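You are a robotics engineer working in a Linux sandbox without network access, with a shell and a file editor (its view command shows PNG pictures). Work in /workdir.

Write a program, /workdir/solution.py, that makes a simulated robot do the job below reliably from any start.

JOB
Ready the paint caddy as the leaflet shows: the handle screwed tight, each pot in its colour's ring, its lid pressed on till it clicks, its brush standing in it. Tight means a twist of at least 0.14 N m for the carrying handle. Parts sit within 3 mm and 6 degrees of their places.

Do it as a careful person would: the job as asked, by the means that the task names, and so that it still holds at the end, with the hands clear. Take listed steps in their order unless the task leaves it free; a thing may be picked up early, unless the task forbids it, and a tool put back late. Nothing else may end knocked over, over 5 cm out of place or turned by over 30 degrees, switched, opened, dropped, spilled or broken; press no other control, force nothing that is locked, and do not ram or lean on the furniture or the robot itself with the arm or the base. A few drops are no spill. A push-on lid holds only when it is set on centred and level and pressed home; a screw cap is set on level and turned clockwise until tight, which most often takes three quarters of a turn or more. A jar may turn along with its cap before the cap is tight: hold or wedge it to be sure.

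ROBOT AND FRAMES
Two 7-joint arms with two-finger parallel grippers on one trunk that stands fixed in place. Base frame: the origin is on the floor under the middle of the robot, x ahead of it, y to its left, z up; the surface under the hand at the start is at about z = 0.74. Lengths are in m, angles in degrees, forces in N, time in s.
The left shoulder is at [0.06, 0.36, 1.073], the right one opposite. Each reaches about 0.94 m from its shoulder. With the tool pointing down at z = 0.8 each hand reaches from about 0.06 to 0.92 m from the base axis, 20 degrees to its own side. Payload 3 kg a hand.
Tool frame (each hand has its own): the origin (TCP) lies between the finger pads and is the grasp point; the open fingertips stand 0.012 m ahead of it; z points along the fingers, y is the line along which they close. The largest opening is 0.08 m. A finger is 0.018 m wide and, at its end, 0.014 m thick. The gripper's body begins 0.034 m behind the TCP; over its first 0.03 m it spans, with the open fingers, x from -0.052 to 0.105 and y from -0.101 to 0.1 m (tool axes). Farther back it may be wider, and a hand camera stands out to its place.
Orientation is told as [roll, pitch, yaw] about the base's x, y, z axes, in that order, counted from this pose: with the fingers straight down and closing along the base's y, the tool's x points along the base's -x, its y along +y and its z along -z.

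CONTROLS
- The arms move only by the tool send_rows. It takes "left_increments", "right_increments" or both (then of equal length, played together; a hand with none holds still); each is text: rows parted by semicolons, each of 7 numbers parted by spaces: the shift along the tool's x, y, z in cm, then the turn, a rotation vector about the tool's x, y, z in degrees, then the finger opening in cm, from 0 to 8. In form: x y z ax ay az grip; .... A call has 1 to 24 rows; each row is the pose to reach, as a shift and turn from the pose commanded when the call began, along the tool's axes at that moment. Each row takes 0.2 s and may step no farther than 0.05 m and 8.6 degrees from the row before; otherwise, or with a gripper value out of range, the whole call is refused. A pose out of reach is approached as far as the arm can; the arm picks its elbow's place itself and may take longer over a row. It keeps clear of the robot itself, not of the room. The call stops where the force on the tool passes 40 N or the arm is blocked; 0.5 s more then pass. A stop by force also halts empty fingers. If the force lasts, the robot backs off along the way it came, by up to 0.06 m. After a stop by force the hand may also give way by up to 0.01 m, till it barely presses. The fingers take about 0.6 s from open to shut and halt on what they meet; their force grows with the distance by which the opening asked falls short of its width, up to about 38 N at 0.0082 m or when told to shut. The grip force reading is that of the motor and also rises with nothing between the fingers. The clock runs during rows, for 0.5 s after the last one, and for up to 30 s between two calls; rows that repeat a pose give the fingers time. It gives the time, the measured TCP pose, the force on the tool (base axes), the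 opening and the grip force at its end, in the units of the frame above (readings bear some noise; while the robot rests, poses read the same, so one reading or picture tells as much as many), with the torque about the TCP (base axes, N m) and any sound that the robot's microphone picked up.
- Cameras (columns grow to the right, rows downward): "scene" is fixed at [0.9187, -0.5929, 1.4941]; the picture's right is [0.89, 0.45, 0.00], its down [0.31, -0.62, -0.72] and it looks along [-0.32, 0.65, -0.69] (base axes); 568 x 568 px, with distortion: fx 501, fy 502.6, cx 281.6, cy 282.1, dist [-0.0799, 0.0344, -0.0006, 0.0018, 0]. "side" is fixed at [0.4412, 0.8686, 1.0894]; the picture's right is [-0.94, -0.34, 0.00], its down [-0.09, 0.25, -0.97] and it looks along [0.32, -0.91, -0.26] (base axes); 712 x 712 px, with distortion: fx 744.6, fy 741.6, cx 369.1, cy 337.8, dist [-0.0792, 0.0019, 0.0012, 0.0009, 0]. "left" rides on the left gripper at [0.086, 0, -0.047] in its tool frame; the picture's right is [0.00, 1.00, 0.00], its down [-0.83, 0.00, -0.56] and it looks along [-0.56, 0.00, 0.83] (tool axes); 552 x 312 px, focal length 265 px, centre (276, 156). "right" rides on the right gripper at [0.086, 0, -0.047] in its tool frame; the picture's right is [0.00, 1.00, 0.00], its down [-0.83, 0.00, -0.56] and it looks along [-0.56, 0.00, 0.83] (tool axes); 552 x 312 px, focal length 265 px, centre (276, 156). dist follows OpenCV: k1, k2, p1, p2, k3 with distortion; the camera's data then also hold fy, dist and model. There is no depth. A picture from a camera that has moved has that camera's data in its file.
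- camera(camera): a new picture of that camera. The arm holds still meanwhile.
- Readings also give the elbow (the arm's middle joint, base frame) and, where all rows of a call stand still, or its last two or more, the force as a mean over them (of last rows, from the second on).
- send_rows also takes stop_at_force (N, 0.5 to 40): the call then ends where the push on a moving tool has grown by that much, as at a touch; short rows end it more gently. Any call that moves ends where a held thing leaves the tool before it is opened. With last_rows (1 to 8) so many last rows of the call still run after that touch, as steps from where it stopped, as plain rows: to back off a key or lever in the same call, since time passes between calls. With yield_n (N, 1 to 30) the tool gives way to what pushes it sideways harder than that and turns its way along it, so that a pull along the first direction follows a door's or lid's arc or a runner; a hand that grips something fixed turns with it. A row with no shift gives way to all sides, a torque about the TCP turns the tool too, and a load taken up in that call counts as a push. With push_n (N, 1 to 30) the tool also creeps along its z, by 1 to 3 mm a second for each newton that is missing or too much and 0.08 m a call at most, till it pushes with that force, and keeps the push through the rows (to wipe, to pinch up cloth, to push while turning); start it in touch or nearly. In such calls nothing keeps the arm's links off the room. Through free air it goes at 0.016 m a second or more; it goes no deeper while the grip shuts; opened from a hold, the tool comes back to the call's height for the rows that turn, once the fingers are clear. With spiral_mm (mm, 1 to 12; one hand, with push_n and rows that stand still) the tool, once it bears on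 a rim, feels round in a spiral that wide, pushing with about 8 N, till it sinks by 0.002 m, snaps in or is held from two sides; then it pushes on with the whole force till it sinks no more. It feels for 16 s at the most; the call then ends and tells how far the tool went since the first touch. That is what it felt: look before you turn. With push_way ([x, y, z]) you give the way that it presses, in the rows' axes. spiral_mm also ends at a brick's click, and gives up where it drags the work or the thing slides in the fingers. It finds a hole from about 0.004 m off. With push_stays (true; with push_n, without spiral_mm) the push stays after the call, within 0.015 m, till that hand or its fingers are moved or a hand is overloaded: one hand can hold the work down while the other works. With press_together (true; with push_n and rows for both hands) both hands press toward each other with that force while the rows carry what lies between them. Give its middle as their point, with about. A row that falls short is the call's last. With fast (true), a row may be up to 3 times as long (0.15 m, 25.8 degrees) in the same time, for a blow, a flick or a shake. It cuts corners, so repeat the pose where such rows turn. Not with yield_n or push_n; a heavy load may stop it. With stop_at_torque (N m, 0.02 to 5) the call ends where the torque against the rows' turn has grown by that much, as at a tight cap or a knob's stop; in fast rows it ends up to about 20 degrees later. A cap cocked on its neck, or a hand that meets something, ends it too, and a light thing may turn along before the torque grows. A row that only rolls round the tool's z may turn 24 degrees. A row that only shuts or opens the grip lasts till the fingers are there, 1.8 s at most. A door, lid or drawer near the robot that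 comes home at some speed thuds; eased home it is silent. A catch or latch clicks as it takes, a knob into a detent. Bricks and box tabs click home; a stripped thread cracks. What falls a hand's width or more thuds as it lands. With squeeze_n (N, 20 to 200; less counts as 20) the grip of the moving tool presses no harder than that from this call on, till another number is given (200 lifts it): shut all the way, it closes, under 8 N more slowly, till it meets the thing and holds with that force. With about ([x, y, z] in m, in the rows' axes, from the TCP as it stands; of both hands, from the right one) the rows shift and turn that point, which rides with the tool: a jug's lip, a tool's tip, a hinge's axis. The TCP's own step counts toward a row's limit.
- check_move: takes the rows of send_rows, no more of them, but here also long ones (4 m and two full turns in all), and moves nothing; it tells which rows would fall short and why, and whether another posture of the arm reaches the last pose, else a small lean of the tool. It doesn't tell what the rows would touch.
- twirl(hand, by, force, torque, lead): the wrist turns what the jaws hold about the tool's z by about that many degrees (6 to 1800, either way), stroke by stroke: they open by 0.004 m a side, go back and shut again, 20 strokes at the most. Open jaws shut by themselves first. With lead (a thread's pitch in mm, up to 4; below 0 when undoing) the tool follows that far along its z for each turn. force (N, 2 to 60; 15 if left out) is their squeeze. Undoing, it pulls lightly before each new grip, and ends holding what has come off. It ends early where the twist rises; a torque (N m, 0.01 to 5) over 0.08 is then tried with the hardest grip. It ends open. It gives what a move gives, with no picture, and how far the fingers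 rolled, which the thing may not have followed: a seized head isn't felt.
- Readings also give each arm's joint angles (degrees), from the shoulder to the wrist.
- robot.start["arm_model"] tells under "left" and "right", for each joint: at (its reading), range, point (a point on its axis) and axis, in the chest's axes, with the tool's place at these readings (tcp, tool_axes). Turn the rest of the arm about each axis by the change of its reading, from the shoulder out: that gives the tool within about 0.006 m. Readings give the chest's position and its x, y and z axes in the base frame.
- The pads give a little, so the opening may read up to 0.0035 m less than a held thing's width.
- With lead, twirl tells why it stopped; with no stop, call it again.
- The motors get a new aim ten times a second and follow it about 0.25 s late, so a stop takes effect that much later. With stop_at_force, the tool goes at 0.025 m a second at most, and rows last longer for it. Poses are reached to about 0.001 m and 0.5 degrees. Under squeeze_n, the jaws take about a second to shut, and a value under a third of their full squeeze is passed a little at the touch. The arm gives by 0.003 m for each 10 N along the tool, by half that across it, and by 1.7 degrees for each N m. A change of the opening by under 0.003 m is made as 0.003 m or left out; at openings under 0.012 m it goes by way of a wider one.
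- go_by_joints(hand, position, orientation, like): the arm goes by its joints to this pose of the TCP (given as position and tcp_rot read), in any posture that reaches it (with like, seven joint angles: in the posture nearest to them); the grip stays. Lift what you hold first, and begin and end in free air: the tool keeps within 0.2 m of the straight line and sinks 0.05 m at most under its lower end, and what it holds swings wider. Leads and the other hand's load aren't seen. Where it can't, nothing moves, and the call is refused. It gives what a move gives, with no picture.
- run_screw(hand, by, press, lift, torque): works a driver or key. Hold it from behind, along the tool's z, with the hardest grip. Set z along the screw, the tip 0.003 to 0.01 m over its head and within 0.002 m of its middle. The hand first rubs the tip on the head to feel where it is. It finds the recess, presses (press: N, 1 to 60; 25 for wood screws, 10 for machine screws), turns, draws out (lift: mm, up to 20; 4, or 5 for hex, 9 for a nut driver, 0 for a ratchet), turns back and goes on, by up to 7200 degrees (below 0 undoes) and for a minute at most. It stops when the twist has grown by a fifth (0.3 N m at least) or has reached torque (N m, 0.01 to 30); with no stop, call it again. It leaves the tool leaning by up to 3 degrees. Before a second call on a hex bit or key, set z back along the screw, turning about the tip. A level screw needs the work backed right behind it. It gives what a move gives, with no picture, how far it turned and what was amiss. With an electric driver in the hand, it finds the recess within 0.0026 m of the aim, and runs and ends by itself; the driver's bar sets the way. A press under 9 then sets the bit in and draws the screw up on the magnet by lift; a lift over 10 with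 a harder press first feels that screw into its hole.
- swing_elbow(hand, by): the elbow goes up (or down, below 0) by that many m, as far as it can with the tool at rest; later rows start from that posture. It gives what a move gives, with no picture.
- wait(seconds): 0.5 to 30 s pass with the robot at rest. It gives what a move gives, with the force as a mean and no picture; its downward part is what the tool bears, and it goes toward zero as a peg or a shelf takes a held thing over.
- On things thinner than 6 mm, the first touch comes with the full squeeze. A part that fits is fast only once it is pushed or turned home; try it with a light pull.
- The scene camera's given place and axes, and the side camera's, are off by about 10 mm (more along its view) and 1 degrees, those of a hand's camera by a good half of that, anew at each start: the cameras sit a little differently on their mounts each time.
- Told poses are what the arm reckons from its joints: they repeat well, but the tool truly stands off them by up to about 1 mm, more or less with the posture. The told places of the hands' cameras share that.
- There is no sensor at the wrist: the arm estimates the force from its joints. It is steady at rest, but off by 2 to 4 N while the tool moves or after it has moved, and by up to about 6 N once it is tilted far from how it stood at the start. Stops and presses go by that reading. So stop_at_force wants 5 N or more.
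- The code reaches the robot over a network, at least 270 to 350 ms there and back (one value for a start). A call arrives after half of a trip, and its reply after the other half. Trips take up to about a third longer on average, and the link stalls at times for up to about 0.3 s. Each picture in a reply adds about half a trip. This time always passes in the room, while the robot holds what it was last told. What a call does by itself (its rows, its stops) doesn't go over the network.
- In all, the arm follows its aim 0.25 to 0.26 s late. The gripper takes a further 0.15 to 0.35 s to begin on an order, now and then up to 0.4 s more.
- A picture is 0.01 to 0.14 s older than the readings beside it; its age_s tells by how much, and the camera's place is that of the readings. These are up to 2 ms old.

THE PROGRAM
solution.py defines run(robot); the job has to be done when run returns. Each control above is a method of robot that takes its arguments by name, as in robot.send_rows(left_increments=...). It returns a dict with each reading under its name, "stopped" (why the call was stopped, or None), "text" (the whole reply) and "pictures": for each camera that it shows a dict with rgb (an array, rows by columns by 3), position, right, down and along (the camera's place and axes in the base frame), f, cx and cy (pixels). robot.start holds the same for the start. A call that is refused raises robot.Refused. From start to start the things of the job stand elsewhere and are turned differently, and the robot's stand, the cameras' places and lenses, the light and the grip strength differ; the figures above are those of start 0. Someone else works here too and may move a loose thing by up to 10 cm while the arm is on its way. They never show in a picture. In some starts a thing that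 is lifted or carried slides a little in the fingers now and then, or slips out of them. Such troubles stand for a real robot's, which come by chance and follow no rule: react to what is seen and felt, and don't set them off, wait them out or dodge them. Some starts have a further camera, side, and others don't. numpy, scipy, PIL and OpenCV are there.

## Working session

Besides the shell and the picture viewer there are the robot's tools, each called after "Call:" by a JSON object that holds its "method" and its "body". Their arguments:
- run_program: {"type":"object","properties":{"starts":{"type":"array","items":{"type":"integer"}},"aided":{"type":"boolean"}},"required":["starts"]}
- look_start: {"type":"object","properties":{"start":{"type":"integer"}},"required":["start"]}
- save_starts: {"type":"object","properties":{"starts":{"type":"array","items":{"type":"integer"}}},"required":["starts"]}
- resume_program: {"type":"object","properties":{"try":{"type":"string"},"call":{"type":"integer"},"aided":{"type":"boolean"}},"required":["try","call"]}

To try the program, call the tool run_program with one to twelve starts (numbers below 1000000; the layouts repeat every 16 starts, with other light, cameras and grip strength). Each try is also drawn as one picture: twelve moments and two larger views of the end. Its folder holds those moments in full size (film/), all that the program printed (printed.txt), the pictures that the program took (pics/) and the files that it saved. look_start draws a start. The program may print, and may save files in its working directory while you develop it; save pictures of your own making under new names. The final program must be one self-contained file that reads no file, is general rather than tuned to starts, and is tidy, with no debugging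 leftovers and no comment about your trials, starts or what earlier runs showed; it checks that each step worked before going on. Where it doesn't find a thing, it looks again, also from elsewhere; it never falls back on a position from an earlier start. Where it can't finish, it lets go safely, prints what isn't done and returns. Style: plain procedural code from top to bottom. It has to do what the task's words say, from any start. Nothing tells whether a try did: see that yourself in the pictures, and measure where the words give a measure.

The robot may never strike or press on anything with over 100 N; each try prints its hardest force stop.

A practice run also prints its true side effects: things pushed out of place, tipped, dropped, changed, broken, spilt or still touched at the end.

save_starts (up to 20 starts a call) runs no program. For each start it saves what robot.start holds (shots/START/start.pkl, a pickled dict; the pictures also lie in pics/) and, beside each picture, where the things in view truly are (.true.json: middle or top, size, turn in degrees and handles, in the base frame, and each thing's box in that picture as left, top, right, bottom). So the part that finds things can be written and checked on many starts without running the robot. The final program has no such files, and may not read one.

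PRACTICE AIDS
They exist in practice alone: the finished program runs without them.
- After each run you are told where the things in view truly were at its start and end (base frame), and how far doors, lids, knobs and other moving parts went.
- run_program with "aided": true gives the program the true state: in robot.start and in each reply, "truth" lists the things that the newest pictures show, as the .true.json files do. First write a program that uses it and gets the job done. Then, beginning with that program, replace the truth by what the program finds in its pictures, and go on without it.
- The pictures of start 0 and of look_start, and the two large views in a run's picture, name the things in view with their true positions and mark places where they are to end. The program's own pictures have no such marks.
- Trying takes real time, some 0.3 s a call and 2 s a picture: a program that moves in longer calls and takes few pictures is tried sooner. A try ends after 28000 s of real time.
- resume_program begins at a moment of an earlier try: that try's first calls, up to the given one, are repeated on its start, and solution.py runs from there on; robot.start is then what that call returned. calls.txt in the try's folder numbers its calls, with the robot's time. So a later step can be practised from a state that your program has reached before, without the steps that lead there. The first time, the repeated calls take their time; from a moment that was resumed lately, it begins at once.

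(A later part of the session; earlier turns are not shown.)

```bash
cd /workdir && cat src/40_look.py
```

```text
# ---------------------------------------------------------------- looking about

def rings_of(world):
    return [thing for thing in world["things"].values() if thing["kind"] == "ring"]


def riders_of(world):
    """The rings, and the parts that are in their places on the block."""
    return rings_of(world) + [thing for thing in world["things"].values() if thing.get("placed")]


def is_placed(world, name):
    return world["things"].get(name, {}).get("placed", False)


def is_due(world, name):
    """Whether what a part goes on is there."""
    kind, colour = name
    return is_placed(world, (STANDS_ON[kind], colour)) if kind in STANDS_ON else bool(rings_of(world))


def is_doubtful(world, name):
    return name in world["missing"] or world["things"][name]["score"] < SURE


def look(world, hand):
    """A view from a hand's camera, with the tool's pose as that camera has it and the fingers masked."""
    picture = world["robot"].camera(camera=hand)["pictures"][hand]
    view = make_view(picture, world["mount"][hand])
    told = Rotation.from_matrix(np.array([picture["right"], picture["down"], picture["along"]]).T).as_matrix()
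    view["tool_axes"] = told @ CAMERA_AXES.T
    view["tool"] = picture["position"] - view["tool_axes"] @ CAMERA
    margin = 0.0005 if hand in world["calibrated"] else 0.007
    for box in fingers(world["reading"][hand + "_opening"]):
        corners = np.array(list(product(*(np.reshape(box, (3, 2)) + [-margin, margin]))))
        paint(view, view["free"], view["tool"] + corners @ view["tool_axes"].T, 0)
    return view


def look_at(world, hand, point, distance, yaw, lean=0.0):
    """Takes a view of a point from that distance, as nearly as can be from that yaw and lean."""
    distances = distance + np.array([0, 0.04, 0.09, 0.15, 0.24])
    options = np.array(list(product(yaws(hand), (-20, -10, 0, 15, 30), distances)))
    poses = np.c_[np.zeros((len(options), 4)), options[:, 1], options[:, 0]]
    poses[:, :3] = point - np.einsum("nij,nj->ni", attitude(poses), CAMERA + options[:, 2:] * [-0.45, 0, 0.89])
    slack, cloud = reach(world, hand, poses)[0], obstacles(world, world["load"])
    for index in np.argsort(abs(options - [yaw, lean, distance]) @ [1, 1.5, 600]):
        if slack[index] > 8 and clearance(world, poses[index:index + 1], 0.08, cloud)[0] > 0.029:
            travel(world, hand, poses[index])
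            return look(world, hand)
    raise RuntimeError("there is no place to look from")


def look_round(world, point):
    """Two slanting views of a point, from either side."""
    facing = bearing(world, "left", point)
    return [look_at(world, "left", point, 0.22, facing + yaw, -10) for yaw in (55, -55)]


def calibrate(world, hand):
    """Finds how a hand's camera sits on its mount, from views of the rings from several sides."""
    take_turn(world, hand)
    riders, views = riders_of(world), []
    stud = block_frame(riders[:3])[0]
    facing = bearing(world, hand, stud)
    for distance, yaw, lean in ((0.27, 0, -10), (0.17, 70, 0), (0.2, 0, 25), (0.17, -70, -10)):
        views.append(look_at(world, hand, stud, distance, facing + SIDE[hand] * yaw, lean))
    mount, group = world["mount"][hand].copy(), [dict(rider) for rider in riders]
    fit(views, group, group, STANDING * [0.5, 0.5, 1, 0.1, 0.1, 0.25], (24, 16, 10, 6, 3, 2), mount=mount)
    off = TABLE + BLOCK_TOP - block_frame(group[:3])[0][2]
    if abs(off) < 0.005:    # the table's told height is surer than what the views give
        group = [dict(rider, foot=rider["foot"] + off * UP) for rider in group]
        fit(views, group, group, STANDING * [0.5, 0.5, 0.002, 0.1, 0.1, 0.25], (10, 6, 3, 2), mount=mount)
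    if min(fit([view], group, group, STANDING * 1e-4, (2,))[0] for view in views) < 0.6:
        raise RuntimeError("the views of the rings don't agree")
    for rider, moved in zip(riders, group):
        rider.update(moved)
    world["mount"][hand], world["table"] = mount, block_frame(riders[:3])[0][2] - BLOCK_TOP
    world["calibrated"].add(hand)


def note_rack(world):
    """The brushes' rack and the rim of its tray, from the row of brushes that stand in it."""
    things = world["things"]
    brushes = [things.get(("brush", colour)) for colour in COLOURS]
    lids = [thing["foot"] for thing in things.values() if thing["kind"] == "lid" and not thing.get("placed")]
    if all(brush and brush["axis"][2] > 0.99 and not brush.get("placed") for brush in brushes):
        feet = np.array([along(brush, 0.05) for brush in brushes])
        middle = np.append(feet.mean(0)[:2], world["table"])
        row = np.linalg.svd(feet[:, :2] - middle[:2])[2][0]
        turn = Rotation.from_euler("z", np.arctan2(row[1], row[0]))
        world["fixtures"]["rack"] = slab(middle + 0.049 * UP, turn, 0.2, 0.036)
        if lids:
            side = np.sign(turn.inv().apply(np.mean(lids, axis=0) - middle)[1])
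            tray = slab(np.zeros(3), Rotation.identity(), 0.265, 0.205)
            rim = tray[(abs(tray[:, :2]) > [0.132, 0.102]).any(1)]
            world["fixtures"]["rim"] = middle + turn.apply(rim + [0, side * 0.058, 0.013])


def take_stock(world, views):
    """Finds the leaflet, the block and the loose parts in the views, and notes the names of those that aren't found."""
    things, leaflet = world["things"], find_leaflet(views, world["table"])
    if leaflet is not None:
        world["leaflet"] = leaflet
        world["fixtures"]["leaflet"] = leaflet_points(*leaflet, np.arange(0, 0.27, 0.015), world["table"])
    riders = find_block(world, views, riders_of(world))
    for rider in riders or []:
        things.setdefault(name_of(rider), rider).update(rider)
    missing, known = [name for name in PARTS if not is_placed(world, name)], riders_of(world)
    for fallen, least in ((False, SURE), (True, 0.2)):
        for name in list(missing):
            expected = [things[name]] if name in things else []
            if is_due(world, name):
                expected.append(place_for(world, *name))
            thing = find_part(world, views, *name, known, expected, fallen)
            if thing["score"] > least:
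                things[name] = thing
                known.append(thing)
                missing.remove(name)
    world["missing"] = missing + ([] if riders else ["block"])
    for thing in known[len(riders_of(world)):]:
        fit(views, [thing], known, STANDING if tilt_of(thing) < 4 else LOOSE, (6, 4, 3, 2, 2))
        if doubt_of_way(views, thing) > 0:
            thing.update(turned_over(thing))
    note_rack(world)


def survey(world, name=None):
    """Looks over the table from above, and from further places while something is missing.
    The part of that name is also looked at closely if it doesn't plainly stand on the table or a tray."""
    take_turn(world, "left")
    straighten(world, "left", 35)
    views = []
    for stations in STATIONS:
        for x, y, yaw in stations:
            travel(world, "left", np.array([x, y, world["table"] + 0.31, 0, 0, yaw]))
            views.append(look(world, "left"))
        take_stock(world, views)
        thing = world["things"].get(name)
        if thing and (is_doubtful(world, name) or tilt_of(thing) > 4 or thing["foot"][2] > world["table"] + 0.008):
            views += look_round(world, along(thing, HEIGHT[thing["kind"]] / 2))
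            take_stock(world, views)
        if not world["missing"] and not (name and is_doubtful(world, name)):
            break
    if "block" in world["missing"]:
        raise RuntimeError("the block can't be found")
    if name in world["missing"]:
        raise RuntimeError("it can't be found")
    world["stale"] = False


def set_up(world):
    """Finds the block and calibrates the hand cameras on it."""
    for hand in ("right", "left", "left", "left"):
        if hand not in world["calibrated"]:
            try:
                if world["stale"]:
                    survey(world)
                calibrate(world, hand)
            except Exception as trouble:
                set_back(world, f"{hand} camera", trouble)
    world["stale"] = True
```

```bash
cd /workdir && sed -n 1,290p src/50_steps.py
```

```text
# ---------------------------------------------------------------- choosing how to hold things

def place_for(world, kind, colour, driven=False):
    """A part as it stands when it first touches down in its place on the block, or once it is driven home."""
    base = block_frame(rings_of(world))[0] if kind == "handle" else world["things"]["ring", colour]["foot"]
    foot = base + (SEAT[kind] + (0 if driven else DRIVE.get(kind, 0))) * UP
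    return dict(new_thing(kind, colour, foot), sunk=base[2] + {"pot": 0.002, "brush": 0.056}.get(kind, -1))


def is_home(world, thing):
    """Whether a part sits on its place, pressed or screwed down or not."""
    off = thing["foot"] - place_for(world, thing["kind"], thing["colour"])["foot"]
    return np.linalg.norm(off[:2]) < 0.005 and -0.009 < off[2] < 0.005 and tilt_of(thing) < 6


def over_floor(pose, floor):
    """The pose, raised if need be so that the fingertips stay clear of a floor at that height."""
    lean = np.radians(pose[4])
    tip = pose[2] - 0.012 * np.cos(lean) - 0.009 * abs(np.sin(lean))
    return pose + max(floor + 0.003 - tip, 0) * RISE


def ways_to_hold(thing):
    """Copies of a part, each with a place to hold it by, the best first."""
    kind = thing["kind"]
    if is_lying(thing):
        return [dict(thing, grip=grip) for grip in GRIPS_LYING[kind]]
    return [dict(thing, grip=GRIP[kind] if tilt_of(thing) < 90 else HEIGHT[kind] - GRIP[kind])]


def grip_pose(world, thing, lean, yaw):
    """The pose with that lean and about that yaw in which the fingers close across a thing's axis."""
    if 10 < tilt_of(thing) < 170:
        heading = np.degrees(np.arctan2(thing["axis"][1], thing["axis"][0]))
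        yaw = heading + 180 * round((yaw - heading) / 180)
    point = along(thing, thing["grip"])
    floor = max(world["table"], (point[2] - width_of(thing) / 2) * is_lying(thing))
    return over_floor(np.array([*point, 0, lean, yaw]), floor)


def holds(world, hand, thing, cloud, opening, rise):
    """The hand's good poses on a thing, their merits, and the slants of the fingers against the thing's axis."""
    leans = np.arange(-60, 66, 10 if tilt_of(thing) < 10 else 5)
    poses = np.unique([grip_pose(world, thing, *way) for way in product(leans, yaws(hand))], axis=0)
    merits = merit(world, hand, poses, opening, cloud, rise)
    axes = thing["axis"] @ attitude(poses)
    return poses[merits > 0], merits[merits > 0], np.degrees(np.arctan2(axes[:, 0], -axes[:, 2]))[merits > 0]


def ways_to_take(world, thing, cloud):
    """Each hand's good poses for taking a thing, with their merits and slants; hands without any are left out."""
    takes = {hand: holds(world, hand, thing, cloud, width_of(thing) + 0.018, 0.06) for hand in SIDE}
    return {hand: take for hand, take in takes.items() if len(take[0])}


def choose_grip(world, takes, goal, cloud, steepest=180):
    """The best hand and pose among those for taking a thing so that it can be put down as goal, or None."""
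    kind, best, choice = goal["kind"], -np.inf, None
    liked = 0 if kind == "handle" else -20
    for hand, (picks, pick_merits, pick_slants) in takes.items():
        puts, put_merits, put_slants = holds(world, hand, goal, cloud, width_of(goal) + 0.012, HOVER[kind] + 0.01)
        mismatch = (pick_slants[:, None] - put_slants + 180) % 360 - 180
        scores = (np.minimum(pick_merits[:, None], put_merits) + 0.3 * (pick_merits[:, None] + put_merits)
                  - 0.006 * abs(put_slants - liked) - 0.0005 * abs(picks[:, 5:] - puts[:, 5]) - 0.02 * abs(mismatch)
                  - 0.15 * (hand != world["holder"]))
        between_puts = (abs(mismatch - 4) < 5).any(1) & (abs(mismatch + 4) < 5).any(1)
        scores[(abs(mismatch) > 5.1) | (abs(put_slants) > steepest) | ~between_puts[:, None]] = -np.inf
        if scores.max(initial=-np.inf) > best:
            best, choice = scores.max(), (hand, picks[np.argmax(scores.max(1))])
        if best > 1.8:
            break
    return choice


def spare_places(world, kind, colour, cloud):
    """Ways to put a part down on the bare table near the block: standing first, then lying."""
    stud = block_frame(rings_of(world))[0]
    spots = [stud - BLOCK_TOP * UP - radius * level_axis(angle)
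             for radius in (0.21, 0.26) for angle in np.radians([15, -5, 30, -25])]
    spots = [spot for spot in spots if np.linalg.norm(cloud[:, :2] - spot[:2], axis=1).min() > 0.075][:3]
    standing = [new_thing(kind, colour, spot) for spot in spots if kind != "brush"]
    axes = [level_axis(angle) for angle in np.radians([90, -90, 0, 180])]
    return standing + [new_thing(kind, colour, spot + RADIUS[kind] * UP - HEIGHT[kind] / 2 * axis, axis)
                       for spot in spots[:2] for axis in axes]


def plan(world, thing):
    """The hand and pose to take a part with, and where to put it down between if one grip won't get it home.
    The place to hold it by is noted on the part. None if no hand can take it where it is."""
    (kind, colour), cloud = name_of(thing), np.vstack([obstacles(world, thing), *world["bumps"]])
    home, steepest = place_for(world, kind, colour), 5 if kind == "handle" else 180
    for way in ways_to_hold(thing):
        takes, fallback = ways_to_take(world, way, cloud), None
        thing.update(way)
        choice = choose_grip(world, takes, dict(home, grip=way["grip"]), cloud, steepest)
        if choice:
            return *choice, None
        for stop in spare_places(world, kind, colour, cloud):
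            choice = choose_grip(world, takes, dict(stop, grip=way["grip"]), cloud)
            if choice:
                again, fallback = ways_to_hold(stop)[0], fallback or (*choice, stop)
                takes_again = ways_to_take(world, again, cloud)
                if choose_grip(world, takes_again, dict(home, grip=again["grip"]), cloud, steepest):
                    return *choice, stop
        if fallback:
            return fallback
    return None


def plan_push(world, thing):
    """For a part that lies hemmed in: a hand, and the poses from and to which its shut fingertips push the part
    lengthwise toward where it can be taken."""
    kind, cloud = thing["kind"], np.vstack([obstacles(world, thing), *world["bumps"]])
    line = along(thing, np.linspace(0, HEIGHT[kind], 12)[:, None])
    for distance, sign in product((0.05, 0.1, 0.15, 0.2) if is_lying(thing) else (), (1, -1)):
        way, end = sign * thing["axis"] * [1, 1, 0] / np.hypot(*thing["axis"][:2]), line[::sign][0]
        offsets = cloud[:, None] - np.vstack([line + share * distance * way for share in (0.5, 1)])
        if ((np.linalg.norm(offsets[..., :2], axis=2) < 0.008) & (offsets[..., 2] > 0)).any():
            continue
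        moved = dict(thing, foot=thing["foot"] + distance * way)
        for hand in SIDE if any(ways_to_take(world, held, cloud) for held in ways_to_hold(moved)) else ():
            poses = np.array([over_floor(np.array([*end, 0, lean, yaw]), max(end[2] - RADIUS[kind], world["table"]))
                              for lean, yaw in product((0, -15, 15, -30, 30), yaws(hand))])
            shifts = np.linspace(-0.016 - RADIUS[kind], distance, 7)[:, None] * np.append(way, np.zeros(3))
            merits = np.minimum.accumulate([merit(world, hand, poses + shift, 0, cloud, 0.06) for shift in shifts])
            last = max((merits.max(1) > 0).sum() - 1, 0)
            if np.linalg.norm(shifts[last] - shifts[0]) > 0.06:
                return hand, *(poses[np.argmax(merits[last])] + shifts[[0, last]])
    world["bumps"] = []
    raise RuntimeError("no hand can take it where it is")


def put_pose(world, thing, goal, yaw):
    """The pose at about that yaw in which a held thing comes to be as goal."""
    foot, axis = thing["in_hand"]
    lean, roll = np.degrees(np.arctan2(axis[0], np.hypot(*axis[1:]) * np.sign(-axis[2]))), 0
    if tilt_of(goal) < 10:
        roll = np.degrees(np.arctan(axis[1] / -axis[2]))
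    else:
        heading = np.degrees(np.arctan2(goal["axis"][1], goal["axis"][0]))
        half_turns = round((yaw - heading) / 180)
        yaw, lean = heading + 180 * half_turns, (lean + 90 * (-1) ** half_turns + 180) % 360 - 180
    pose = np.array([0, 0, 0, roll, lean, yaw])
    pose[:3] = goal["foot"] - attitude(pose) @ foot
    return over_floor(pose, world["table"])


# ---------------------------------------------------------------- taking and putting

def aim(world, hand, view, pose):
    """A pose found in a view, in the arm's own reckoning."""
    return pose + np.append(pose_of(world, hand)[:3] - view["tool"], np.zeros(3))


def see_again(world, view, group, spread, reaches=(12, 6, 3, 2)):
    """Fits a group of things anew. Gives them as they are now seen (as they were, if too little of them shows),
    or None if they aren't there."""
    moved = [dict(thing) for thing in group]
    share, count = fit([view], moved, list(world["things"].values()), spread, reaches)
    return group if count < 20 else moved if share > 0.4 else None


def follow_block(world, view):
    """Keeps track of the block, which slides easily."""
    riders = riders_of(world)
    seen = see_again(world, view, riders, NUDGED)
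    if seen is None:
        raise RuntimeError("the block is no longer where it was")
    for rider, moved in zip(riders, seen):
        rider.update(moved)


def note_hold(view, load):
    load["in_hand"] = (load["foot"] - view["tool"]) @ view["tool_axes"], load["axis"] @ view["tool_axes"]


def fit_load(world, view, load, spread, frame):
    """Fits the thing between the fingers, and tells how well that went."""
    alike = [rider for rider in riders_of(world) if rider["colour"] == load["colour"] and load["kind"] != "brush"]
    view = dict(view, free=np.ones_like(view["free"]))
    share, count = fit([view], [load], alike, spread, (20, 10, 5, 3, 2), view["tool"], frame)
    note_hold(view, load)
    return share * min(1, count / 40)


def see_load(world, view):
    """Looks whether the held thing has slid or swung between the fingers. Tells whether it can be made out."""
    load, tool, between = world["load"], view["tool"], view["tool_axes"][:, 1]
    carry_along(load, tool, view["tool_axes"])
    best, found = 0.4, None
    for swing in (0, 12, -12, 25, -25, 45, -45):
        turn = Rotation.from_rotvec(np.radians(swing) * between)
        guess = dict(load, foot=tool + turn.apply(load["foot"] - tool), axis=turn.apply(load["axis"]))
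        share = fit_load(world, view, guess, SLID, np.c_[np.cross(between, guess["axis"]), between, guess["axis"]])
        if share > best + 0.05 * bool(found):
            best, found = share, guess
        if best > 0.6:
            break
    end = SHAPES[load["kind"]][0][0][0]
    if found and np.linalg.norm(project(view, along(found, end)) - project(view, along(load, end))) > 3:
        load.update(found)
    return found is not None


def look_closely(world, hand, thing, pose):
    """Brings the open hand close over its pose on a thing, and sees exactly where the thing is."""
    take_turn(world, hand)
    if hand not in world["calibrated"]:
        calibrate(world, hand)
    world["opening"][hand] = width_of(thing) + 0.018
    travel(world, hand, pose + 0.055 * RISE)
    view, spread = look(world, hand), SHOVED
    if tilt_of(thing) < 4 and abs(thing["foot"][2] - world["table"] - TRAY_FLOOR) < 0.006:
        spread = STANDING * [1, 1, 0.3, 1, 1, 1]
        if thing["kind"] == "brush":
            thing["foot"][2], thing["axis"], spread[2] = world["table"] + TRAY_FLOOR, UP, 0.0002
    seen = see_again(world, view, [thing], spread, (20, 10, 5, 3, 2))
    if seen is None or np.linalg.norm(along(seen[0], thing["grip"]) - along(thing, thing["grip"])) > 0.012:
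        raise RuntimeError("it is no longer where it was")
    thing.update(seen[0], sunk=0)
    return view


def take_hold(world, hand, thing, pose, view):
    """Comes down on a thing as that view shows it, and grips it."""
    width = width_of(thing)
    wanted = aim(world, hand, view, grip_pose(world, thing, pose[4], pose[5]))
    move(world, hand, wanted + 0.04 * RISE)
    if move(world, hand, wanted - 0.003 * is_lying(thing) * RISE, stop_at_force=8):
        lift(world, hand, 0.002)
        here = pose_of(world, hand)
        if here[2] > wanted[2] + 0.007:
            world["bumps"] += [here[:3] + attitude(here) @ [0, side * (width / 2 + 0.016), 0.012] for side in (1, -1)]
            raise RuntimeError("the fingers met something on the way down")
    set_fingers(world, hand, 0, squeeze_n=200)
    if abs(world["reading"][hand + "_opening"] - width + 0.001) > 0.004:
        raise RuntimeError("the fingers missed it")
    view = look(world, hand)
    between = view["tool_axes"][:, 1]
    thing["foot"] = thing["foot"] - between * ((along(thing, thing["grip"]) - view["tool"]) @ between)
    note_hold(view, thing)
    held = dict(thing)
    if fit_load(world, view, held, GRIPPED if tilt_of(thing) < 4 else IN_PLACE, np.eye(3)) > 0.6:
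        thing.update(held)
    world["load"], world["bumps"] = thing, []


def push(world, hand, start, end):
    """Pushes a lying part along with the shut fingertips."""
    take_turn(world, hand)
    world["opening"][hand], world["stale"] = 0, True
    travel(world, hand, start + 0.055 * RISE)
    if move(world, hand, start, stop_at_force=8):
        lift(world, hand, 0.002)
    move(world, hand, end + max(pose_of(world, hand)[2] - end[2], 0) * RISE, stop_at_force=10)
    lift(world, hand, 0.055)


def bring_over(world, hand, goal, hover):
    """Carries the held thing to hang over goal."""
    load, here = world["load"], pose_of(world, hand)
    poses = np.unique([put_pose(world, load, goal, yaw) for yaw in yaws(hand)], axis=0)
    merits = merit(world, hand, poses, width_of(load) + 0.012, obstacles(world, load), hover + 0.01, least_gap=0)
    scores = merits - 0.0005 * abs(poses[:, 5] - here[5])
    if load["kind"] == "handle":
        scores += 0.002 * poses[:, 5]
    if merits.max() < 0:
        raise RuntimeError("it can't be put there as it is held")
    travel(world, hand, poses[np.argmax(np.where(merits > 0, scores, -9))] + hover * RISE)


def line_up(world, hand):
    """Brings the held part exactly over its place, by sight. Gives the pose in which it will touch down."""
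    load = world["load"]
    kind, colour = load["kind"], load["colour"]
    for _ in range(4):
        view = look(world, hand)
        if not see_load(world, view):
            raise RuntimeError("it can't be made out between the fingers")
        follow_block(world, view)
        goal = place_for(world, kind, colour)
        if kind in STANDS_ON:
            seen = see_again(world, view, [world["things"][STANDS_ON[kind], colour]], NUDGED / 2, (6, 3, 2))
            goal["foot"][:2] = (seen or [goal])[0]["foot"][:2]
        here = pose_of(world, hand)
        pose = aim(world, hand, view, put_pose(world, load, goal, here[5]))
        move(world, hand, pose + HOVER[kind] * RISE, 0.01)
        if np.linalg.norm((pose - here)[:2]) < 0.003 and np.linalg.norm((pose - here)[3:]) < 1.5:
```

```bash
cd /workdir && sed -n 290,540p src/50_steps.py
```

```text
        if np.linalg.norm((pose - here)[:2]) < 0.003 and np.linalg.norm((pose - here)[3:]) < 1.5:
            return pose
    raise RuntimeError("it doesn't come to rest over its place")


def lower(world, hand, pose):
    """Goes down to a little under the pose, till the held thing touches. Gives how far above the pose that was."""
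    lift(world, hand, pose[2] - 0.006 - pose_of(world, hand)[2], 0.003, stop_at_force=6)
    return pose_of(world, hand)[2] - pose[2]


def let_go(world, hand):
    load, world["load"] = world["load"], None
    set_fingers(world, hand, width_of(load) + 0.012)
    lift(world, hand, 0.055)


def put_aside(world, hand, stop):
    bring_over(world, hand, stop, 0.045)
    view = look(world, hand)
    see_load(world, view)
    pose = aim(world, hand, view, put_pose(world, world["load"], stop, pose_of(world, hand)[5]))
    move(world, hand, pose + 0.02 * RISE)
    lower(world, hand, pose)
    let_go(world, hand)


def seat(world, hand):
    """Lowers the held part into its place, feeling a little to each side if it catches on an edge."""
    kind = world["load"]["kind"]
    for _ in range(2):
        pose = line_up(world, hand)
        for shift in (0, -1, 1, 1j, -1j, -2, 2, -3, 3):
            if shift:
                aside = 0.0014 * shift * np.exp(1j * np.radians(pose[5]))
                lift(world, hand, 0.004)
                move(world, hand, np.r_[pose[:2] + [aside.real, aside.imag], pose_of(world, hand)[2:]])
            if lower(world, hand, pose) < (0.012 if kind == "brush" else 0.004):
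                return
        move(world, hand, pose + HOVER[kind] * RISE)
    raise RuntimeError("it doesn't go in")


def press_home(world, hand):
    """Presses the held lid down till it clicks. Tells whether it did."""
    pressed = 0
    while not world["clicks"] and pressed < 0.02 and world["reading"][hand + "_force"][2] < 30:
        depth = 0.002 if pressed else 0.006
        lift(world, hand, -depth, 0.001)
        pressed += depth
    lift(world, hand, max(pressed - 0.002, 0), 0.003)
    return world["clicks"] > 0


def twist_withstood(world, hand):
    """Bears down on the handle, turns it slowly a little further and lets go. Gives the twist that it withstood,
    as the drop in torque on letting go: that reading is only steady while the arm rests."""
    poses = np.tile(pose_of(world, hand) - 0.0035 * RISE, (8, 1))
    poses[:, 5] -= [0, 0, 2, 4, 6, 8, 8, 8]
    send(world, hand, poses, squeeze_n=200)
    torque = world["reading"][hand + "_wrist_torque"][2]
    set_fingers(world, hand, 0.05)
    return torque - world["reading"][hand + "_wrist_torque"][2]


def stroke_range(world, hand, handle):
    """The yaws between which the hand can turn freely round the handle."""
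    grips = np.array([grip_pose(world, place_for(world, *name_of(handle)), 0, yaw) for yaw in np.sort(yaws(hand))])
    good = (reach(world, hand, grips)[0] > 15) & (clearance(world, grips, 0.05, obstacles(world, handle)) > 0.01)
    first = last = np.argmin(abs(grips[:, 5] - pose_of(world, hand)[5]))
    while last > 0 and good[last - 1]:
        last -= 1
    while first < len(good) - 1 and good[first + 1]:
        first += 1
    return grips[first, 5], max(grips[last, 5], grips[first, 5] - 260)


def screw_tight(world, hand):
    """Turns the seated handle clockwise, stroke by stroke, bearing down so that the block stays put.
    Tells whether it got tight."""
    handle, world["load"] = world["load"], None
    (start, end), turned = stroke_range(world, hand, handle), 0
    for stroke in range(25):
        here = pose_of(world, hand)
        angles = np.arange(0, max(here[5] - end, 0) + 1, 12 if stroke else 8)[:23]
        steps = np.outer(angles, [0, 0, -PITCH / 360, 0, 0, -1])
        if not stroke:
            arm = here[:3] - handle["foot"]
            steps[:, :3] += Rotation.from_euler("z", -angles[:, None], degrees=True).apply(arm) - arm
        lift(world, hand, -0.0035)
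        stopped = send(world, hand, pose_of(world, hand) + steps, stop_at_torque=0.25)
        turned += here[5] - pose_of(world, hand)[5]
        if stopped and twist_withstood(world, hand) > TIGHT:
            return True
        set_fingers(world, hand, 0.05)
        if turned > 2300:
            break
        view = look(world, hand)
        follow_block(world, view)
        handle.update(place_for(world, *name_of(handle)))
        handle["foot"][2] -= min(turned / 360 * PITCH, DRIVE["handle"])
        move(world, hand, aim(world, hand, view, grip_pose(world, handle, 0, pose_of(world, hand)[5])))
        here = pose_of(world, hand)
        send(world, hand, np.linspace(here, np.append(here[:5], start), 15)[1:])
        set_fingers(world, hand, 0, squeeze_n=25)
    set_fingers(world, hand, 0.05)
    return False


def make_fast(world, hand, thing):
    """Screws or presses the seated part home, lets go of it, and looks whether it sits as it should."""
    kind, colour = name = name_of(thing)
    if kind == "handle":
        fast = screw_tight(world, hand)
        lift(world, hand, 0.055)
    else:
        fast = kind != "lid" or press_home(world, hand)
        let_go(world, hand)
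    thing.update(place_for(world, kind, colour, driven=True))
    if not fast:
        raise RuntimeError("it isn't fast")
    world["fast"].add(name)
    view = look(world, hand)
    follow_block(world, view)
    thing.update(place_for(world, kind, colour, driven=True))
    seen = see_again(world, view, [thing], IN_PLACE, (8, 4, 2))
    if seen is None or seen[0] is thing or not is_home(world, seen[0]):
        raise RuntimeError("it doesn't sit as it should")
    if kind in ("pot", "lid") and doubt_of_way([view], seen[0]) > 0.25:
        raise RuntimeError("it seems to be upside down")
    if kind == "handle" and seen[0]["foot"][2] > thing["foot"][2] + 0.002:
        world["fast"].discard(name)
        raise RuntimeError("it isn't screwed all the way down")


def work_on(world, name):
    """Takes a part a step further from wherever it is: into its place, or to where it can be taken better."""
    kind, thing = name[0], world["things"][name]
    home = is_home(world, thing)
    if not home:
        world["fast"].discard(name)
    if not home or kind in DRIVE and name not in world["fast"]:
        choice = plan(world, thing)
        if choice is None:
            push(world, *plan_push(world, thing))
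            return
        hand, pose, stop = choice
        view = look_closely(world, hand, thing, pose)
        if tilt_of(thing) > 10 and doubt_of_way([view], thing) > 0.15:
            thing.update(turned_over(thing))
            return
        take_hold(world, hand, thing, pose, view)
        if not home or kind != "handle":
            lift(world, hand, 0.08 if kind == "brush" and tilt_of(thing) < 30 else 0.045)
            if stop is not None:
                put_aside(world, hand, stop)
                return
            bring_over(world, hand, place_for(world, *name), HOVER[kind])
            world["clicks"] = 0
            seat(world, hand)
        make_fast(world, hand, thing)
    thing.update(place_for(world, *name, driven=True), placed=True)


def clear_hand(world):
    """Puts down what the hand holds and takes the hand up."""
    hand, load = world["holder"], world["load"]
    if load is None:
        if world["opening"][hand] == 0:
            set_fingers(world, hand, world["reading"][hand + "_opening"] + 0.012)
        lift(world, hand, 0.05 if pose_of(world, hand)[2] < world["table"] + 0.22 else 0)
        return
    for stop in spare_places(world, load["kind"], load["colour"], obstacles(world, load)):
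        try:
            return put_aside(world, hand, stop)
        except RuntimeError:
            if world["load"] is None:
                return
    lift(world, hand, -0.3, stop_at_force=6)
    let_go(world, hand)


def set_back(world, subject, trouble):
    """After a trouble: frees the hand, and trusts no place till the table has been looked over again."""
    print(f"{subject}: {trouble}")
    world["stale"] = True
    try:
        clear_hand(world)
    except Exception as further:
        print(f"freeing the hand: {further}")


def fit_part(world, name):
    """Gets one part into its place, looking over the table anew after each setback."""
    for _ in range(5):
        if is_placed(world, name) or not is_due(world, name):
            return
        try:
            if world["stale"] or name in world["missing"]:
                survey(world, name)
            work_on(world, name)
        except Exception as trouble:
            set_back(world, f"{name[1]} {name[0]}", trouble)


def check_caddy(world):
    """Looks at the caddy from two sides, and takes back the parts that are no longer seen in their places."""
    take_turn(world, "left")
    views = look_round(world, block_frame(rings_of(world))[0] + 0.05 * UP)
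    riders = find_block(world, views, riders_of(world))
    if riders is None:
        raise RuntimeError("the block can't be found")
    for rider in riders:
        world["things"][name_of(rider)].update(rider)
    for rider in map(dict, riders[3:]):
        share, count = fit(views, [rider], riders, IN_PLACE, (6, 3, 2))
        if count >= 20 and (share < 0.4 or not is_home(world, rider)):
            world["things"][name_of(rider)]["placed"] = False
            world["stale"] = True


def run(robot):
    start = robot.start
    world = {"robot": robot, "reading": start, "arms": start["arm_model"], "chest": np.array(start["chest position"]),
             "opening": {hand: start[hand + "_opening"] for hand in SIDE}, "holder": "right", "load": None,
             "mount": {hand: np.zeros(6) for hand in SIDE}, "calibrated": set(), "clicks": 0, "fast": set(),
             "table": TABLE, "leaflet": (np.inf, 0), "things": {}, "fixtures": {}, "bumps": [], "missing": [],
             "stale": True}
    set_up(world)
    farthest_first = [ring["colour"] for ring in sorted(rings_of(world), key=lambda ring: -ring["foot"][0])]
    order = [*PARTS[:1] * 2, *product(("pot", "lid", "brush"), farthest_first * 2)]
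    for name in order:
        fit_part(world, name)
    try:
        check_caddy(world)
    except Exception as trouble:
        set_back(world, "last look", trouble)
    for name in order:
        fit_part(world, name)
    try:
        park(world, world["holder"])
    except Exception as trouble:
        set_back(world, "parking", trouble)
    undone = [f"the {colour} {kind}" for kind, colour in PARTS if not is_placed(world, (kind, colour))]
    print("Not done: " + ", ".join(undone) if undone else "The paint caddy is ready.")
```

```bash
cd /workdir && cat dev/harness.py && cat dev/brief.sh && ls runs | tail -12 && grep -n -i "seat\|lower" runs/027_start1019/full.txt | head -60
```

```text
# ================= development harness =================
import pickle as _pk, time as _tm, traceback as _tb
_LOG = []; _W = {}; _N = [0]
_NAMES = {'pot': '%s paint pot', 'lid': '%s funnel lid', 'brush': 'stubby %s brush', 'handle': 'carrying handle%.0s'}
def _r(a, k=1000, d=1): return ' '.join('%.*f' % (d, v * k) for v in np.ravel(a))
class _Bot:
    def __init__(s, r): s.r = r; s.start = r.start; s.Refused = r.Refused
    def __getattr__(s, n):
        f = getattr(s.r, n)
        def g(**k):
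            _N[0] += 1
            x = f(**k)
            y = dict(x)
            if x.get('pictures'):
                y['pictures'] = {c: dict(p, rgb=cv2.imencode('.png', p['rgb'])[1]) for c, p in x['pictures'].items()}
                if 'truth' in x: _W['truth'] = {t['name']: t for t in x['truth']}
            w = _W.get('w')
            _LOG.append((_N[0], n, k, y, _pk.dumps({a: b for a, b in w.items() if a != 'robot'}) if w and n == 'camera' else None))
            if n == 'send_rows':
                h = 'left' if 'left_increments' in k else 'right'
                ex = [l for l in x['text'].split('\n') if not l.startswith(('left_', 'right_', 'chest', 'time_s')) and 'joints allow' not in l and 'asked' not in l]
                print('  #%d %s n=%d %s t=%.0f p=%s r=%s F=%s Tz=%.2f o=%.1f/%.0f%s %s' % (_N[0], h[0], k[h + '_increments'].count(';') + 1, ','.join('%s=%s' % (a[-6:], b) for a, b in k.items() if 'incr' not in a), x['time_s'], _r(x[h + '_position']), _r(x[h + '_tcp_rot'], 1), _r(x[h + '_force'], 1), x[h + '_wrist_torque'][2], x[h + '_opening'] * 1000, x[h + '_grip_force'], ' STOP' if x['stopped'] else '', ex or ''))
            elif n == 'go_by_joints': print('  #%d joints' % _N[0], x[k['hand'] + '_joint angles'], x[k['hand'] + '_position'], x['stopped'])
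            elif n == 'check_move' and 'would fall short' in x['text']: print('  #%d check:' % _N[0], x['text'][:260].replace('\n', ' | '))
            elif n == 'camera': print('  #%d picture %s' % (_N[0], k['camera']))
            return x
        return g
def _tr(t):
    x = _W.get('truth', {}).get(_NAMES.get(t['kind'], '%s') % t['colour'])
    return '' if not x else ' | true %s tilt %s err %s' % (_r(x['centre'], d=0), x['tilt'], _r(along(t, HEIGHT[t['kind']] / 2) - x['centre']))
def _th(t): return '%s %s foot %s ax %s s%.2f%s' % (t['colour'], t['kind'], _r(t['foot']), _r(t['axis'][:2], 57.3), t.get('score', 0), _tr(t))
def _wrap(name, after=None, before=None):
    f = globals()[name]
    def g(*a, **k):
        if before: before(*a, **k)
        t = _tm.time(); r = f(*a, **k)
        if after: after(r, _tm.time() - t, *a, **k)
        return r
    globals()[name] = g
_wrap('fit', lambda r, t, *a, **k: _W.update(fit=r))
_wrap('fit_part', None, lambda w, n: is_placed(w, n) or print('=====', n, 'real %.0f' % (_tm.time() - _W['t0'])))
_wrap('take_stock', lambda r, t, w, v: print('  stock %.1fs missing' % t, w['missing'], 'leaflet', np.round(w['leaflet'], 3), *['\n  #   ' + _th(x) for x in w['things'].values() if not x.get('placed')]))
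_wrap('set_up', None, lambda w: _W.update(w=w))
def _sb(w, s, e):
    _W['backs'] = _W.get('backs', 0) + 1
    _W['same'] = _W.get('same', 0) + 1 if _W.get('last') == (s, str(e)) else 0; _W['last'] = (s, str(e))
    if not isinstance(e, RuntimeError) or _W['same'] > 6 or _W['backs'] > _W.get('limit', 9): raise SystemExit('stop: %r' % e)
_wrap('set_back', None, _sb)
_wrap('check_caddy', lambda r, t, w: print('  checked', [n for n in PARTS if not is_placed(w, n)]))
_wrap('find_route', lambda r, t, w, h, a, b, room: (r is None or t > 5) and print('  route', room, r is not None, '%.1fs' % t))
_wrap('calibrate', lambda r, t, w, h: print('  calibrated', h, _r(w['mount'][h]), 'stud', _r(block_frame(rings_of(w))[0]), 'share %.2f' % _W['fit'][0]))
_wrap('plan', lambda r, t, w, th: print('  plan %.1fs' % t, r and (r[0], r[1].round(3), th['grip'], r[2] and _th(r[2]))))
_wrap('plan_push', lambda r, t, w, th: print('  push %.1fs' % t, r[0], r[1].round(3), r[2][:2].round(3)))
_wrap('see_again', lambda r, t, w, v, g, *a: print('  see', 'NOT' if r is None else 'few' if r is g else 'ok', '%.2f n %d' % _W['fit'], _th((r or g)[0]) if len(g) == 1 else 'stud %s yaw %.2f' % (_r(block_frame((r or g)[:3])[0]), block_frame((r or g)[:3])[1].as_rotvec(degrees=True)[2])))
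_wrap('take_hold', lambda r, t, w, h, th, *p: print('  held %.2f n %d' % _W['fit'], 'in hand', _r(th['in_hand'][0]), 'slant %.1f' % np.degrees(np.arctan2(th['in_hand'][1][0], -th['in_hand'][1][2])), _th(th)))
_wrap('see_load', lambda r, t, w, v: print('  load share %.2f n %d' % _W['fit'], 'in hand', _r(w['load']['in_hand'][0]), 'slant %.1f y %.1f' % (np.degrees(np.arctan2(w['load']['in_hand'][1][0], -w['load']['in_hand'][1][2])), 57.3 * w['load']['in_hand'][1][1]), _th(w['load'])))
_wrap('lower', lambda r, t, *a: print('  touched at %.1f' % (r * 1000)))
_run = run
def run(robot):
    _W['t0'] = _tm.time()
    import sys, io
    out = sys.stdout; sys.stdout = open('full.txt', 'w')
    try: _run(_Bot(robot))
    except BaseException: _tb.print_exc(file=sys.stdout)
    finally:
        sys.stdout.close(); sys.stdout = out
        print(''.join(l for l in open('full.txt') if not l.startswith(('  ', '====')))[-500:], end='')
        _pk.dump((robot.start, _LOG), open('log.pkl', 'wb')); print('real', round(_tm.time() - _W['t0']), 'calls', _N[0])
_wrap('twist_withstood', lambda r, t, *a: print('  twist %.2f' % r))
#!/bin/bash
for r in "$@"; do echo "== $r"; grep "^DROP\|^[a-zA-Z]\|^  push\|^  plan None\|thud\|STOP \[" runs/$r/full.txt | sed -e 's/ l n=.*STOP/ STOP/; s/ r n=.*STOP/ STOP/' | cut -c1-130 | uniq -c | cut -c5-; done
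026_start20
026_start23
027_start1015
027_start1016
027_start1017
027_start1018
027_start1019
027_start1020
027_start1021
027_start1022
027_start1023
027_start1024
```

```bash
cd /workdir && cat dev/rep.py; ls runs/027_start1019; sed -n 1,30p runs/027_start1019/calls.txt | cut -c1-200
```

```text
import sys,pickle,time; sys.path.insert(0,'/workdir/dev')
import clean as C
from clean import *
NAMES = {'pot': '%s paint pot', 'lid': '%s funnel lid', 'brush': 'stubby %s brush', 'handle': 'carrying handle%.0s'}
def load(run):
    st,log=pickle.load(open(f'/workdir/runs/{run}/log.pkl','rb')); return st,{l[0]:l for l in log}
def cams(log): return [n for n,l in log.items() if l[1]=='camera']
def picture(log,n):
    l=log[n]; h=l[2]['camera']; p=dict(l[3]['pictures'][h]); p['rgb']=cv2.imdecode(p['rgb'],-1); return h,p
def world(log,n):
    w=pickle.loads(log[n][4]); w.setdefault('leaflet',(np.inf,0)); w.setdefault('fast',set()); return w
def view(log,n,mount=None):
    h,p=picture(log,n); w=world(log,n)
    if mount is not None: w['mount'][h]=mount
    class R:
        def camera(s,camera): return {'pictures':{h:p}}
    w['robot']=R(); return look(w,h)
def truth(log,ns):
    t={}
    for n in ns: t.update({x['name']:x for x in log[n][3].get('truth',[])})
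    return t
def show(w,tr):
    for (k,c),t in w['things'].items():
        if k!='ring':
            x=tr.get(NAMES[k]%c); print('  ',c,k,'placed' if t.get('placed') else '',(t['foot']*1000).round(1),'tilt %.1f'%tilt_of(t),x and ((along(t,HEIGHT[k]/2)-x['centre'])*1000).round(1))
def draw(log,n,v,things,others=None,scale=2):
    im=cv2.resize(picture(log,n)[1]['rgb'],None,fx=scale,fy=scale,interpolation=cv2.INTER_CUBIC)[...,::-1].copy()
    for t in things:
        pts,px,nr=outline(v,t,usable(v,t,others or things))
        if not len(px): continue
        off=edge_offsets(v,t['colour'],px,nr,3)
        for p,o in zip(px,off): cv2.circle(im,tuple(np.int32((p+0.5)*scale)),1,(0,255,0) if abs(o)<1.2 else (0,0,0) if np.isnan(o) else (255,0,255),-1)
    return im
calls.txt
film
film.png
full.txt
log.pkl
pics
printed.txt
solution.py
1 0.3 s check_move
2 3.7 s send_rows
3 4.0 s check_move
4 7.0 s send_rows
5 7.3 s camera
6 7.9 s check_move
7 10.7 s send_rows
8 11.0 s camera
9 11.5 s check_move
10 14.3 s send_rows
11 14.6 s camera
12 16.5 s check_move
13 21.5 s send_rows
14 21.9 s check_move
15 27.3 s send_rows
16 27.6 s camera
17 28.3 s check_move
18 31.8 s send_rows
19 32.1 s camera
20 32.8 s check_move
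21 36.4 s send_rows
22 36.7 s camera
23 37.3 s check_move
24 40.9 s send_rows
25 41.2 s camera
26 41.9 s check_move
27 47.6 s send_rows
28 48.9 s send_rows
29 49.3 s check_move
30 53.5 s send_rows
```

```bash
cd /workdir && for r in runs/027_start10*; do echo "== $r"; awk '/^=====/{printf "\n %s %s:", $2,$3} /touched at/{printf " %s",$3}' $r/full.txt; echo; done
```

```text
== runs/027_start1015

 ('handle', 'brown'): -0.0
 ('pot', 'red'): 0.1
 ('pot', 'blue'): 16.3 0.0
 ('pot', 'yellow'): -0.8
 ('lid', 'red'): 0.4
 ('lid', 'blue'): 0.5
 ('lid', 'yellow'): 0.0
 ('brush', 'red'): 1.3
 ('brush', 'blue'): 0.5
 ('brush', 'yellow'): 0.1
== runs/027_start1016

 ('handle', 'brown'): -0.7
 ('pot', 'blue'): 0.3
 ('pot', 'yellow'): -0.6
 ('pot', 'red'): -0.5
 ('lid', 'blue'): -0.6
 ('lid', 'yellow'): 5.2 1.8
 ('lid', 'red'): 0.2
 ('brush', 'blue'): 33.7 28.9 33.5 29.4 29.4 0.3
 ('brush', 'yellow'): -0.7
 ('brush', 'red'): -0.1
== runs/027_start1017

 ('handle', 'brown'): 0.1
 ('pot', 'blue'): -0.3
 ('pot', 'yellow'): -0.5
 ('pot', 'red'): -0.1
 ('lid', 'blue'): 0.4
 ('lid', 'yellow'): -0.7
 ('lid', 'red'): 5.1 0.1
 ('brush', 'blue'): 32.7 -0.7
 ('brush', 'yellow'): 28.2 28.5 -0.8
 ('brush', 'red'): 32.2 33.2 -0.9
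== runs/027_start1018

 ('handle', 'brown'): -0.3
 ('pot', 'red'): 0.2
 ('pot', 'blue'): -0.9
 ('pot', 'yellow'): -0.6
 ('lid', 'red'): -0.1
 ('lid', 'blue'): 0.4
 ('lid', 'yellow'): 0.3
 ('brush', 'red'): -1.3
 ('brush', 'blue'): 28.7 -0.4
 ('brush', 'yellow'): -1.0
== runs/027_start1019

 ('handle', 'brown'): -0.3
 ('pot', 'blue'): 0.2
 ('pot', 'red'): 16.8 0.5
 ('pot', 'yellow'): -0.7
 ('lid', 'blue'): 0.7 0.2
 ('lid', 'red'): 7.7 1.0
 ('lid', 'yellow'): 0.4
 ('brush', 'blue'): 34.0 0.7
 ('brush', 'red'): 28.5 33.0 -1.0
 ('brush', 'yellow'): 28.4 28.1 32.6 27.7 -1.1
== runs/027_start1020

 ('handle', 'brown'): -0.1
 ('pot', 'blue'): 16.0 16.6 -0.5
 ('pot', 'yellow'): -0.5
 ('pot', 'red'): -0.0
 ('lid', 'blue'): 0.0
 ('lid', 'yellow'): -0.4
 ('lid', 'red'): 0.3
 ('brush', 'blue'): 32.9 33.1 -0.9
 ('brush', 'yellow'): -0.7
 ('brush', 'red'): -0.8
== runs/027_start1021

 ('handle', 'brown'): -0.1
 ('pot', 'blue'): -0.2
 ('pot', 'yellow'): -0.2
 ('pot', 'red'): -0.4
 ('lid', 'blue'): 0.8
 ('lid', 'yellow'): 0.1
 ('lid', 'red'): 0.0
 ('brush', 'blue'): 33.3 33.5 -0.0
 ('brush', 'yellow'): 0.6
 ('brush', 'red'): -0.1
== runs/027_start1022

 ('handle', 'brown'): -0.3
 ('pot', 'red'): -1.0
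 ('pot', 'yellow'): -0.5
 ('pot', 'blue'): 0.1
 ('lid', 'red'): 0.0
 ('lid', 'yellow'): -0.2
 ('lid', 'blue'): -0.1
 ('brush', 'red'): -2.5 33.1 0.8
 ('brush', 'yellow'): 0.0
 ('brush', 'blue'): -0.7
== runs/027_start1023

 ('handle', 'brown'): -0.7
 ('pot', 'red'): 0.5
 ('pot', 'blue'): 0.1
 ('pot', 'yellow'): -0.3
 ('lid', 'red'): -0.2
 ('lid', 'blue'): 0.6
 ('lid', 'yellow'): -0.4
 ('brush', 'red'): -0.6
 ('brush', 'blue'): -0.4
 ('brush', 'yellow'): 28.4 28.5 -1.0
== runs/027_start1024

 ('handle', 'brown'): -0.6
 ('pot', 'red'): -0.4
 ('pot', 'yellow'): -0.8
 ('pot', 'blue'): 0.1
 ('lid', 'red'): -1.7
 ('lid', 'yellow'): -0.4
 ('lid', 'blue'): 0.6
 ('brush', 'red'): -0.2
 ('brush', 'yellow'): -0.1
 ('brush', 'blue'): -1.2
```

```bash
cd /workdir && awk '/^===== \(.brush., .blue/{f=1} f{print} /^===== \(.brush., .yellow/{if(f)exit}' runs/027_start1016/full.txt | cut -c1-230
```

```text
===== ('brush', 'blue') real 617
  plan 0.5s ('right', array([  0.767,  -0.239,   0.864,   0.   , -40.   ,  90.   ]), 0.12, None)
  #235 r n=21  t=446 p=767.4 -237.9 920.2 r=0.0 -40.2 90.2 F=1.5 -0.7 0.2 Tz=0.28 o=30.4/0 
  #236 picture right
  see ok 1.00 n 98 blue brush foot 765.4 -237.9 744.1 ax -0.1 0.0 s0.69 | true 765 -238 811 tilt 0 err 0.3 0.2 0.6
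  #237 r n=1  t=448 p=765.8 -236.6 902.9 r=-0.5 -39.8 90.4 F=1.2 -0.3 1.0 Tz=0.29 o=30.4/0 
  #238 r n=3 _force=8 t=450 p=764.2 -236.5 861.9 r=0.4 -40.1 89.5 F=2.4 0.7 0.4 Tz=0.23 o=30.4/0 
  #239 r n=1 eeze_n=200 t=452 p=764.3 -236.5 862.3 r=0.4 -40.0 89.6 F=2.6 0.6 0.4 Tz=0.24 o=12.2/40 
  #240 picture right
  held 0.82 n 120 in hand 77.7 -1.1 90.3 slant -40.6 blue brush foot 764.6 -238.2 744.2 ax -0.2 0.0 s0.69 | true 764 -238 811 tilt 0 err 0.4 -0.1 0.7
  #241 r n=4  t=454 p=764.2 -236.3 942.0 r=0.4 -40.0 89.5 F=1.5 0.7 0.0 Tz=0.11 o=12.2/40 
  #243 r n=15  t=458 p=791.7 85.5 949.8 r=0.6 -40.3 70.2 F=2.6 -1.5 0.1 Tz=0.29 o=12.2/40 
  #244 picture right
  load share 0.94 n 120 in hand 77.7 -1.1 90.3 slant -40.6 y 0.5 blue brush foot 792.1 84.3 831.8 ax -0.0 -0.2 s0.69 | true 791 84 899 tilt 0 err 1.1 0.1 0.3
  see ok 0.85 n 98 stud 750.9 131.4 769.8 yaw -17.14
  see ok 0.74 n 35 blue lid foot 792.9 86.2 799.5 ax 0.0 -0.0 s0.82 | true 792 87 810 tilt 0 err 0.9 -0.8 0.5
  #245 r n=1  t=460 p=792.6 88.2 948.3 r=0.2 -40.7 70.5 F=2.7 -1.9 -0.1 Tz=0.38 o=12.2/40 
  #246 r n=24 _force=6 t=464 p=792.9 88.1 907.5 r=0.2 -40.6 70.5 F=1.7 -0.6 0.3 Tz=0.21 o=12.2/40 STOP 
  touched at 33.7
  #247 r n=1  t=465 p=792.6 88.4 910.8 r=0.2 -40.6 70.4 F=1.8 -0.3 0.2 Tz=0.17 o=12.2/40 
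  #248 r n=1  t=466 p=791.5 86.4 910.3 r=0.2 -40.7 70.5 F=2.1 -0.4 0.1 Tz=0.17 o=12.2/40 
  #249 r n=15 _force=6 t=468 p=792.2 86.0 902.7 r=0.2 -40.6 70.5 F=2.0 -1.0 -0.4 Tz=0.23 o=12.2/40 STOP 
  touched at 28.9
  #250 r n=1  t=469 p=792.1 86.1 906.5 r=0.2 -40.6 70.4 F=2.0 -0.5 -0.4 Tz=0.14 o=12.2/40 
  #251 r n=1  t=470 p=792.8 88.8 907.5 r=0.1 -40.6 70.5 F=2.1 -1.0 1.3 Tz=0.19 o=12.2/40 
  #252 r n=14 _force=6 t=472 p=792.9 88.3 907.3 r=0.2 -40.6 70.5 F=2.1 -0.8 1.2 Tz=0.07 o=12.2/40 STOP 
  touched at 33.5
  #253 r n=1  t=473 p=792.5 88.7 910.4 r=0.2 -40.6 70.5 F=2.3 -0.1 -0.1 Tz=0.18 o=12.2/40 
  #254 r n=1  t=474 p=791.7 88.2 910.7 r=0.2 -40.7 70.5 F=2.8 0.0 -0.3 Tz=0.13 o=12.2/40 
  #255 r n=15 _force=6 t=476 p=791.8 88.4 903.2 r=0.2 -40.6 70.5 F=2.5 -0.5 1.2 Tz=0.39 o=12.2/40 STOP 
  touched at 29.4
  #256 r n=1  t=477 p=791.6 88.5 906.7 r=0.2 -40.6 70.5 F=2.6 -0.3 0.3 Tz=0.16 o=12.2/40 
  #257 r n=1  t=478 p=793.6 87.4 906.9 r=0.2 -40.7 70.4 F=2.1 0.0 0.4 Tz=0.22 o=12.2/40 
  #258 r n=14 _force=6 t=480 p=793.5 87.0 903.2 r=0.2 -40.6 70.5 F=1.6 -0.3 1.3 Tz=0.28 o=12.2/40 STOP 
  touched at 29.4
  #259 r n=1  t=481 p=793.5 87.1 906.9 r=0.2 -40.6 70.5 F=1.9 -0.4 0.5 Tz=0.12 o=12.2/40 
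  #260 r n=1  t=482 p=791.5 85.0 906.6 r=0.2 -40.7 70.5 F=2.7 -0.1 0.4 Tz=0.32 o=12.2/41 
  #261 r n=13 _force=6 t=486 p=791.2 85.6 874.1 r=0.2 -40.6 70.5 F=2.3 -0.7 1.1 Tz=0.41 o=12.2/40 STOP 
  touched at 0.3
  #262 r n=1  t=487 p=791.2 85.5 874.0 r=0.2 -40.6 70.5 F=2.3 -0.5 0.3 Tz=0.42 o=25.2/0 
  #263 r n=3  t=489 p=792.0 84.6 928.7 r=0.2 -40.6 70.5 F=2.3 -1.2 -0.2 Tz=0.15 o=25.2/0 
  #264 picture right
  see ok 0.94 n 111 stud 750.8 130.8 769.7 yaw -17.84
  see ok 0.97 n 76 blue brush foot 791.6 84.8 756.1 ax -0.1 -0.1 s0.69 | true 791 85 823 tilt 0 err 0.6 -0.3 0.6
===== ('brush', 'yellow') real 688
```

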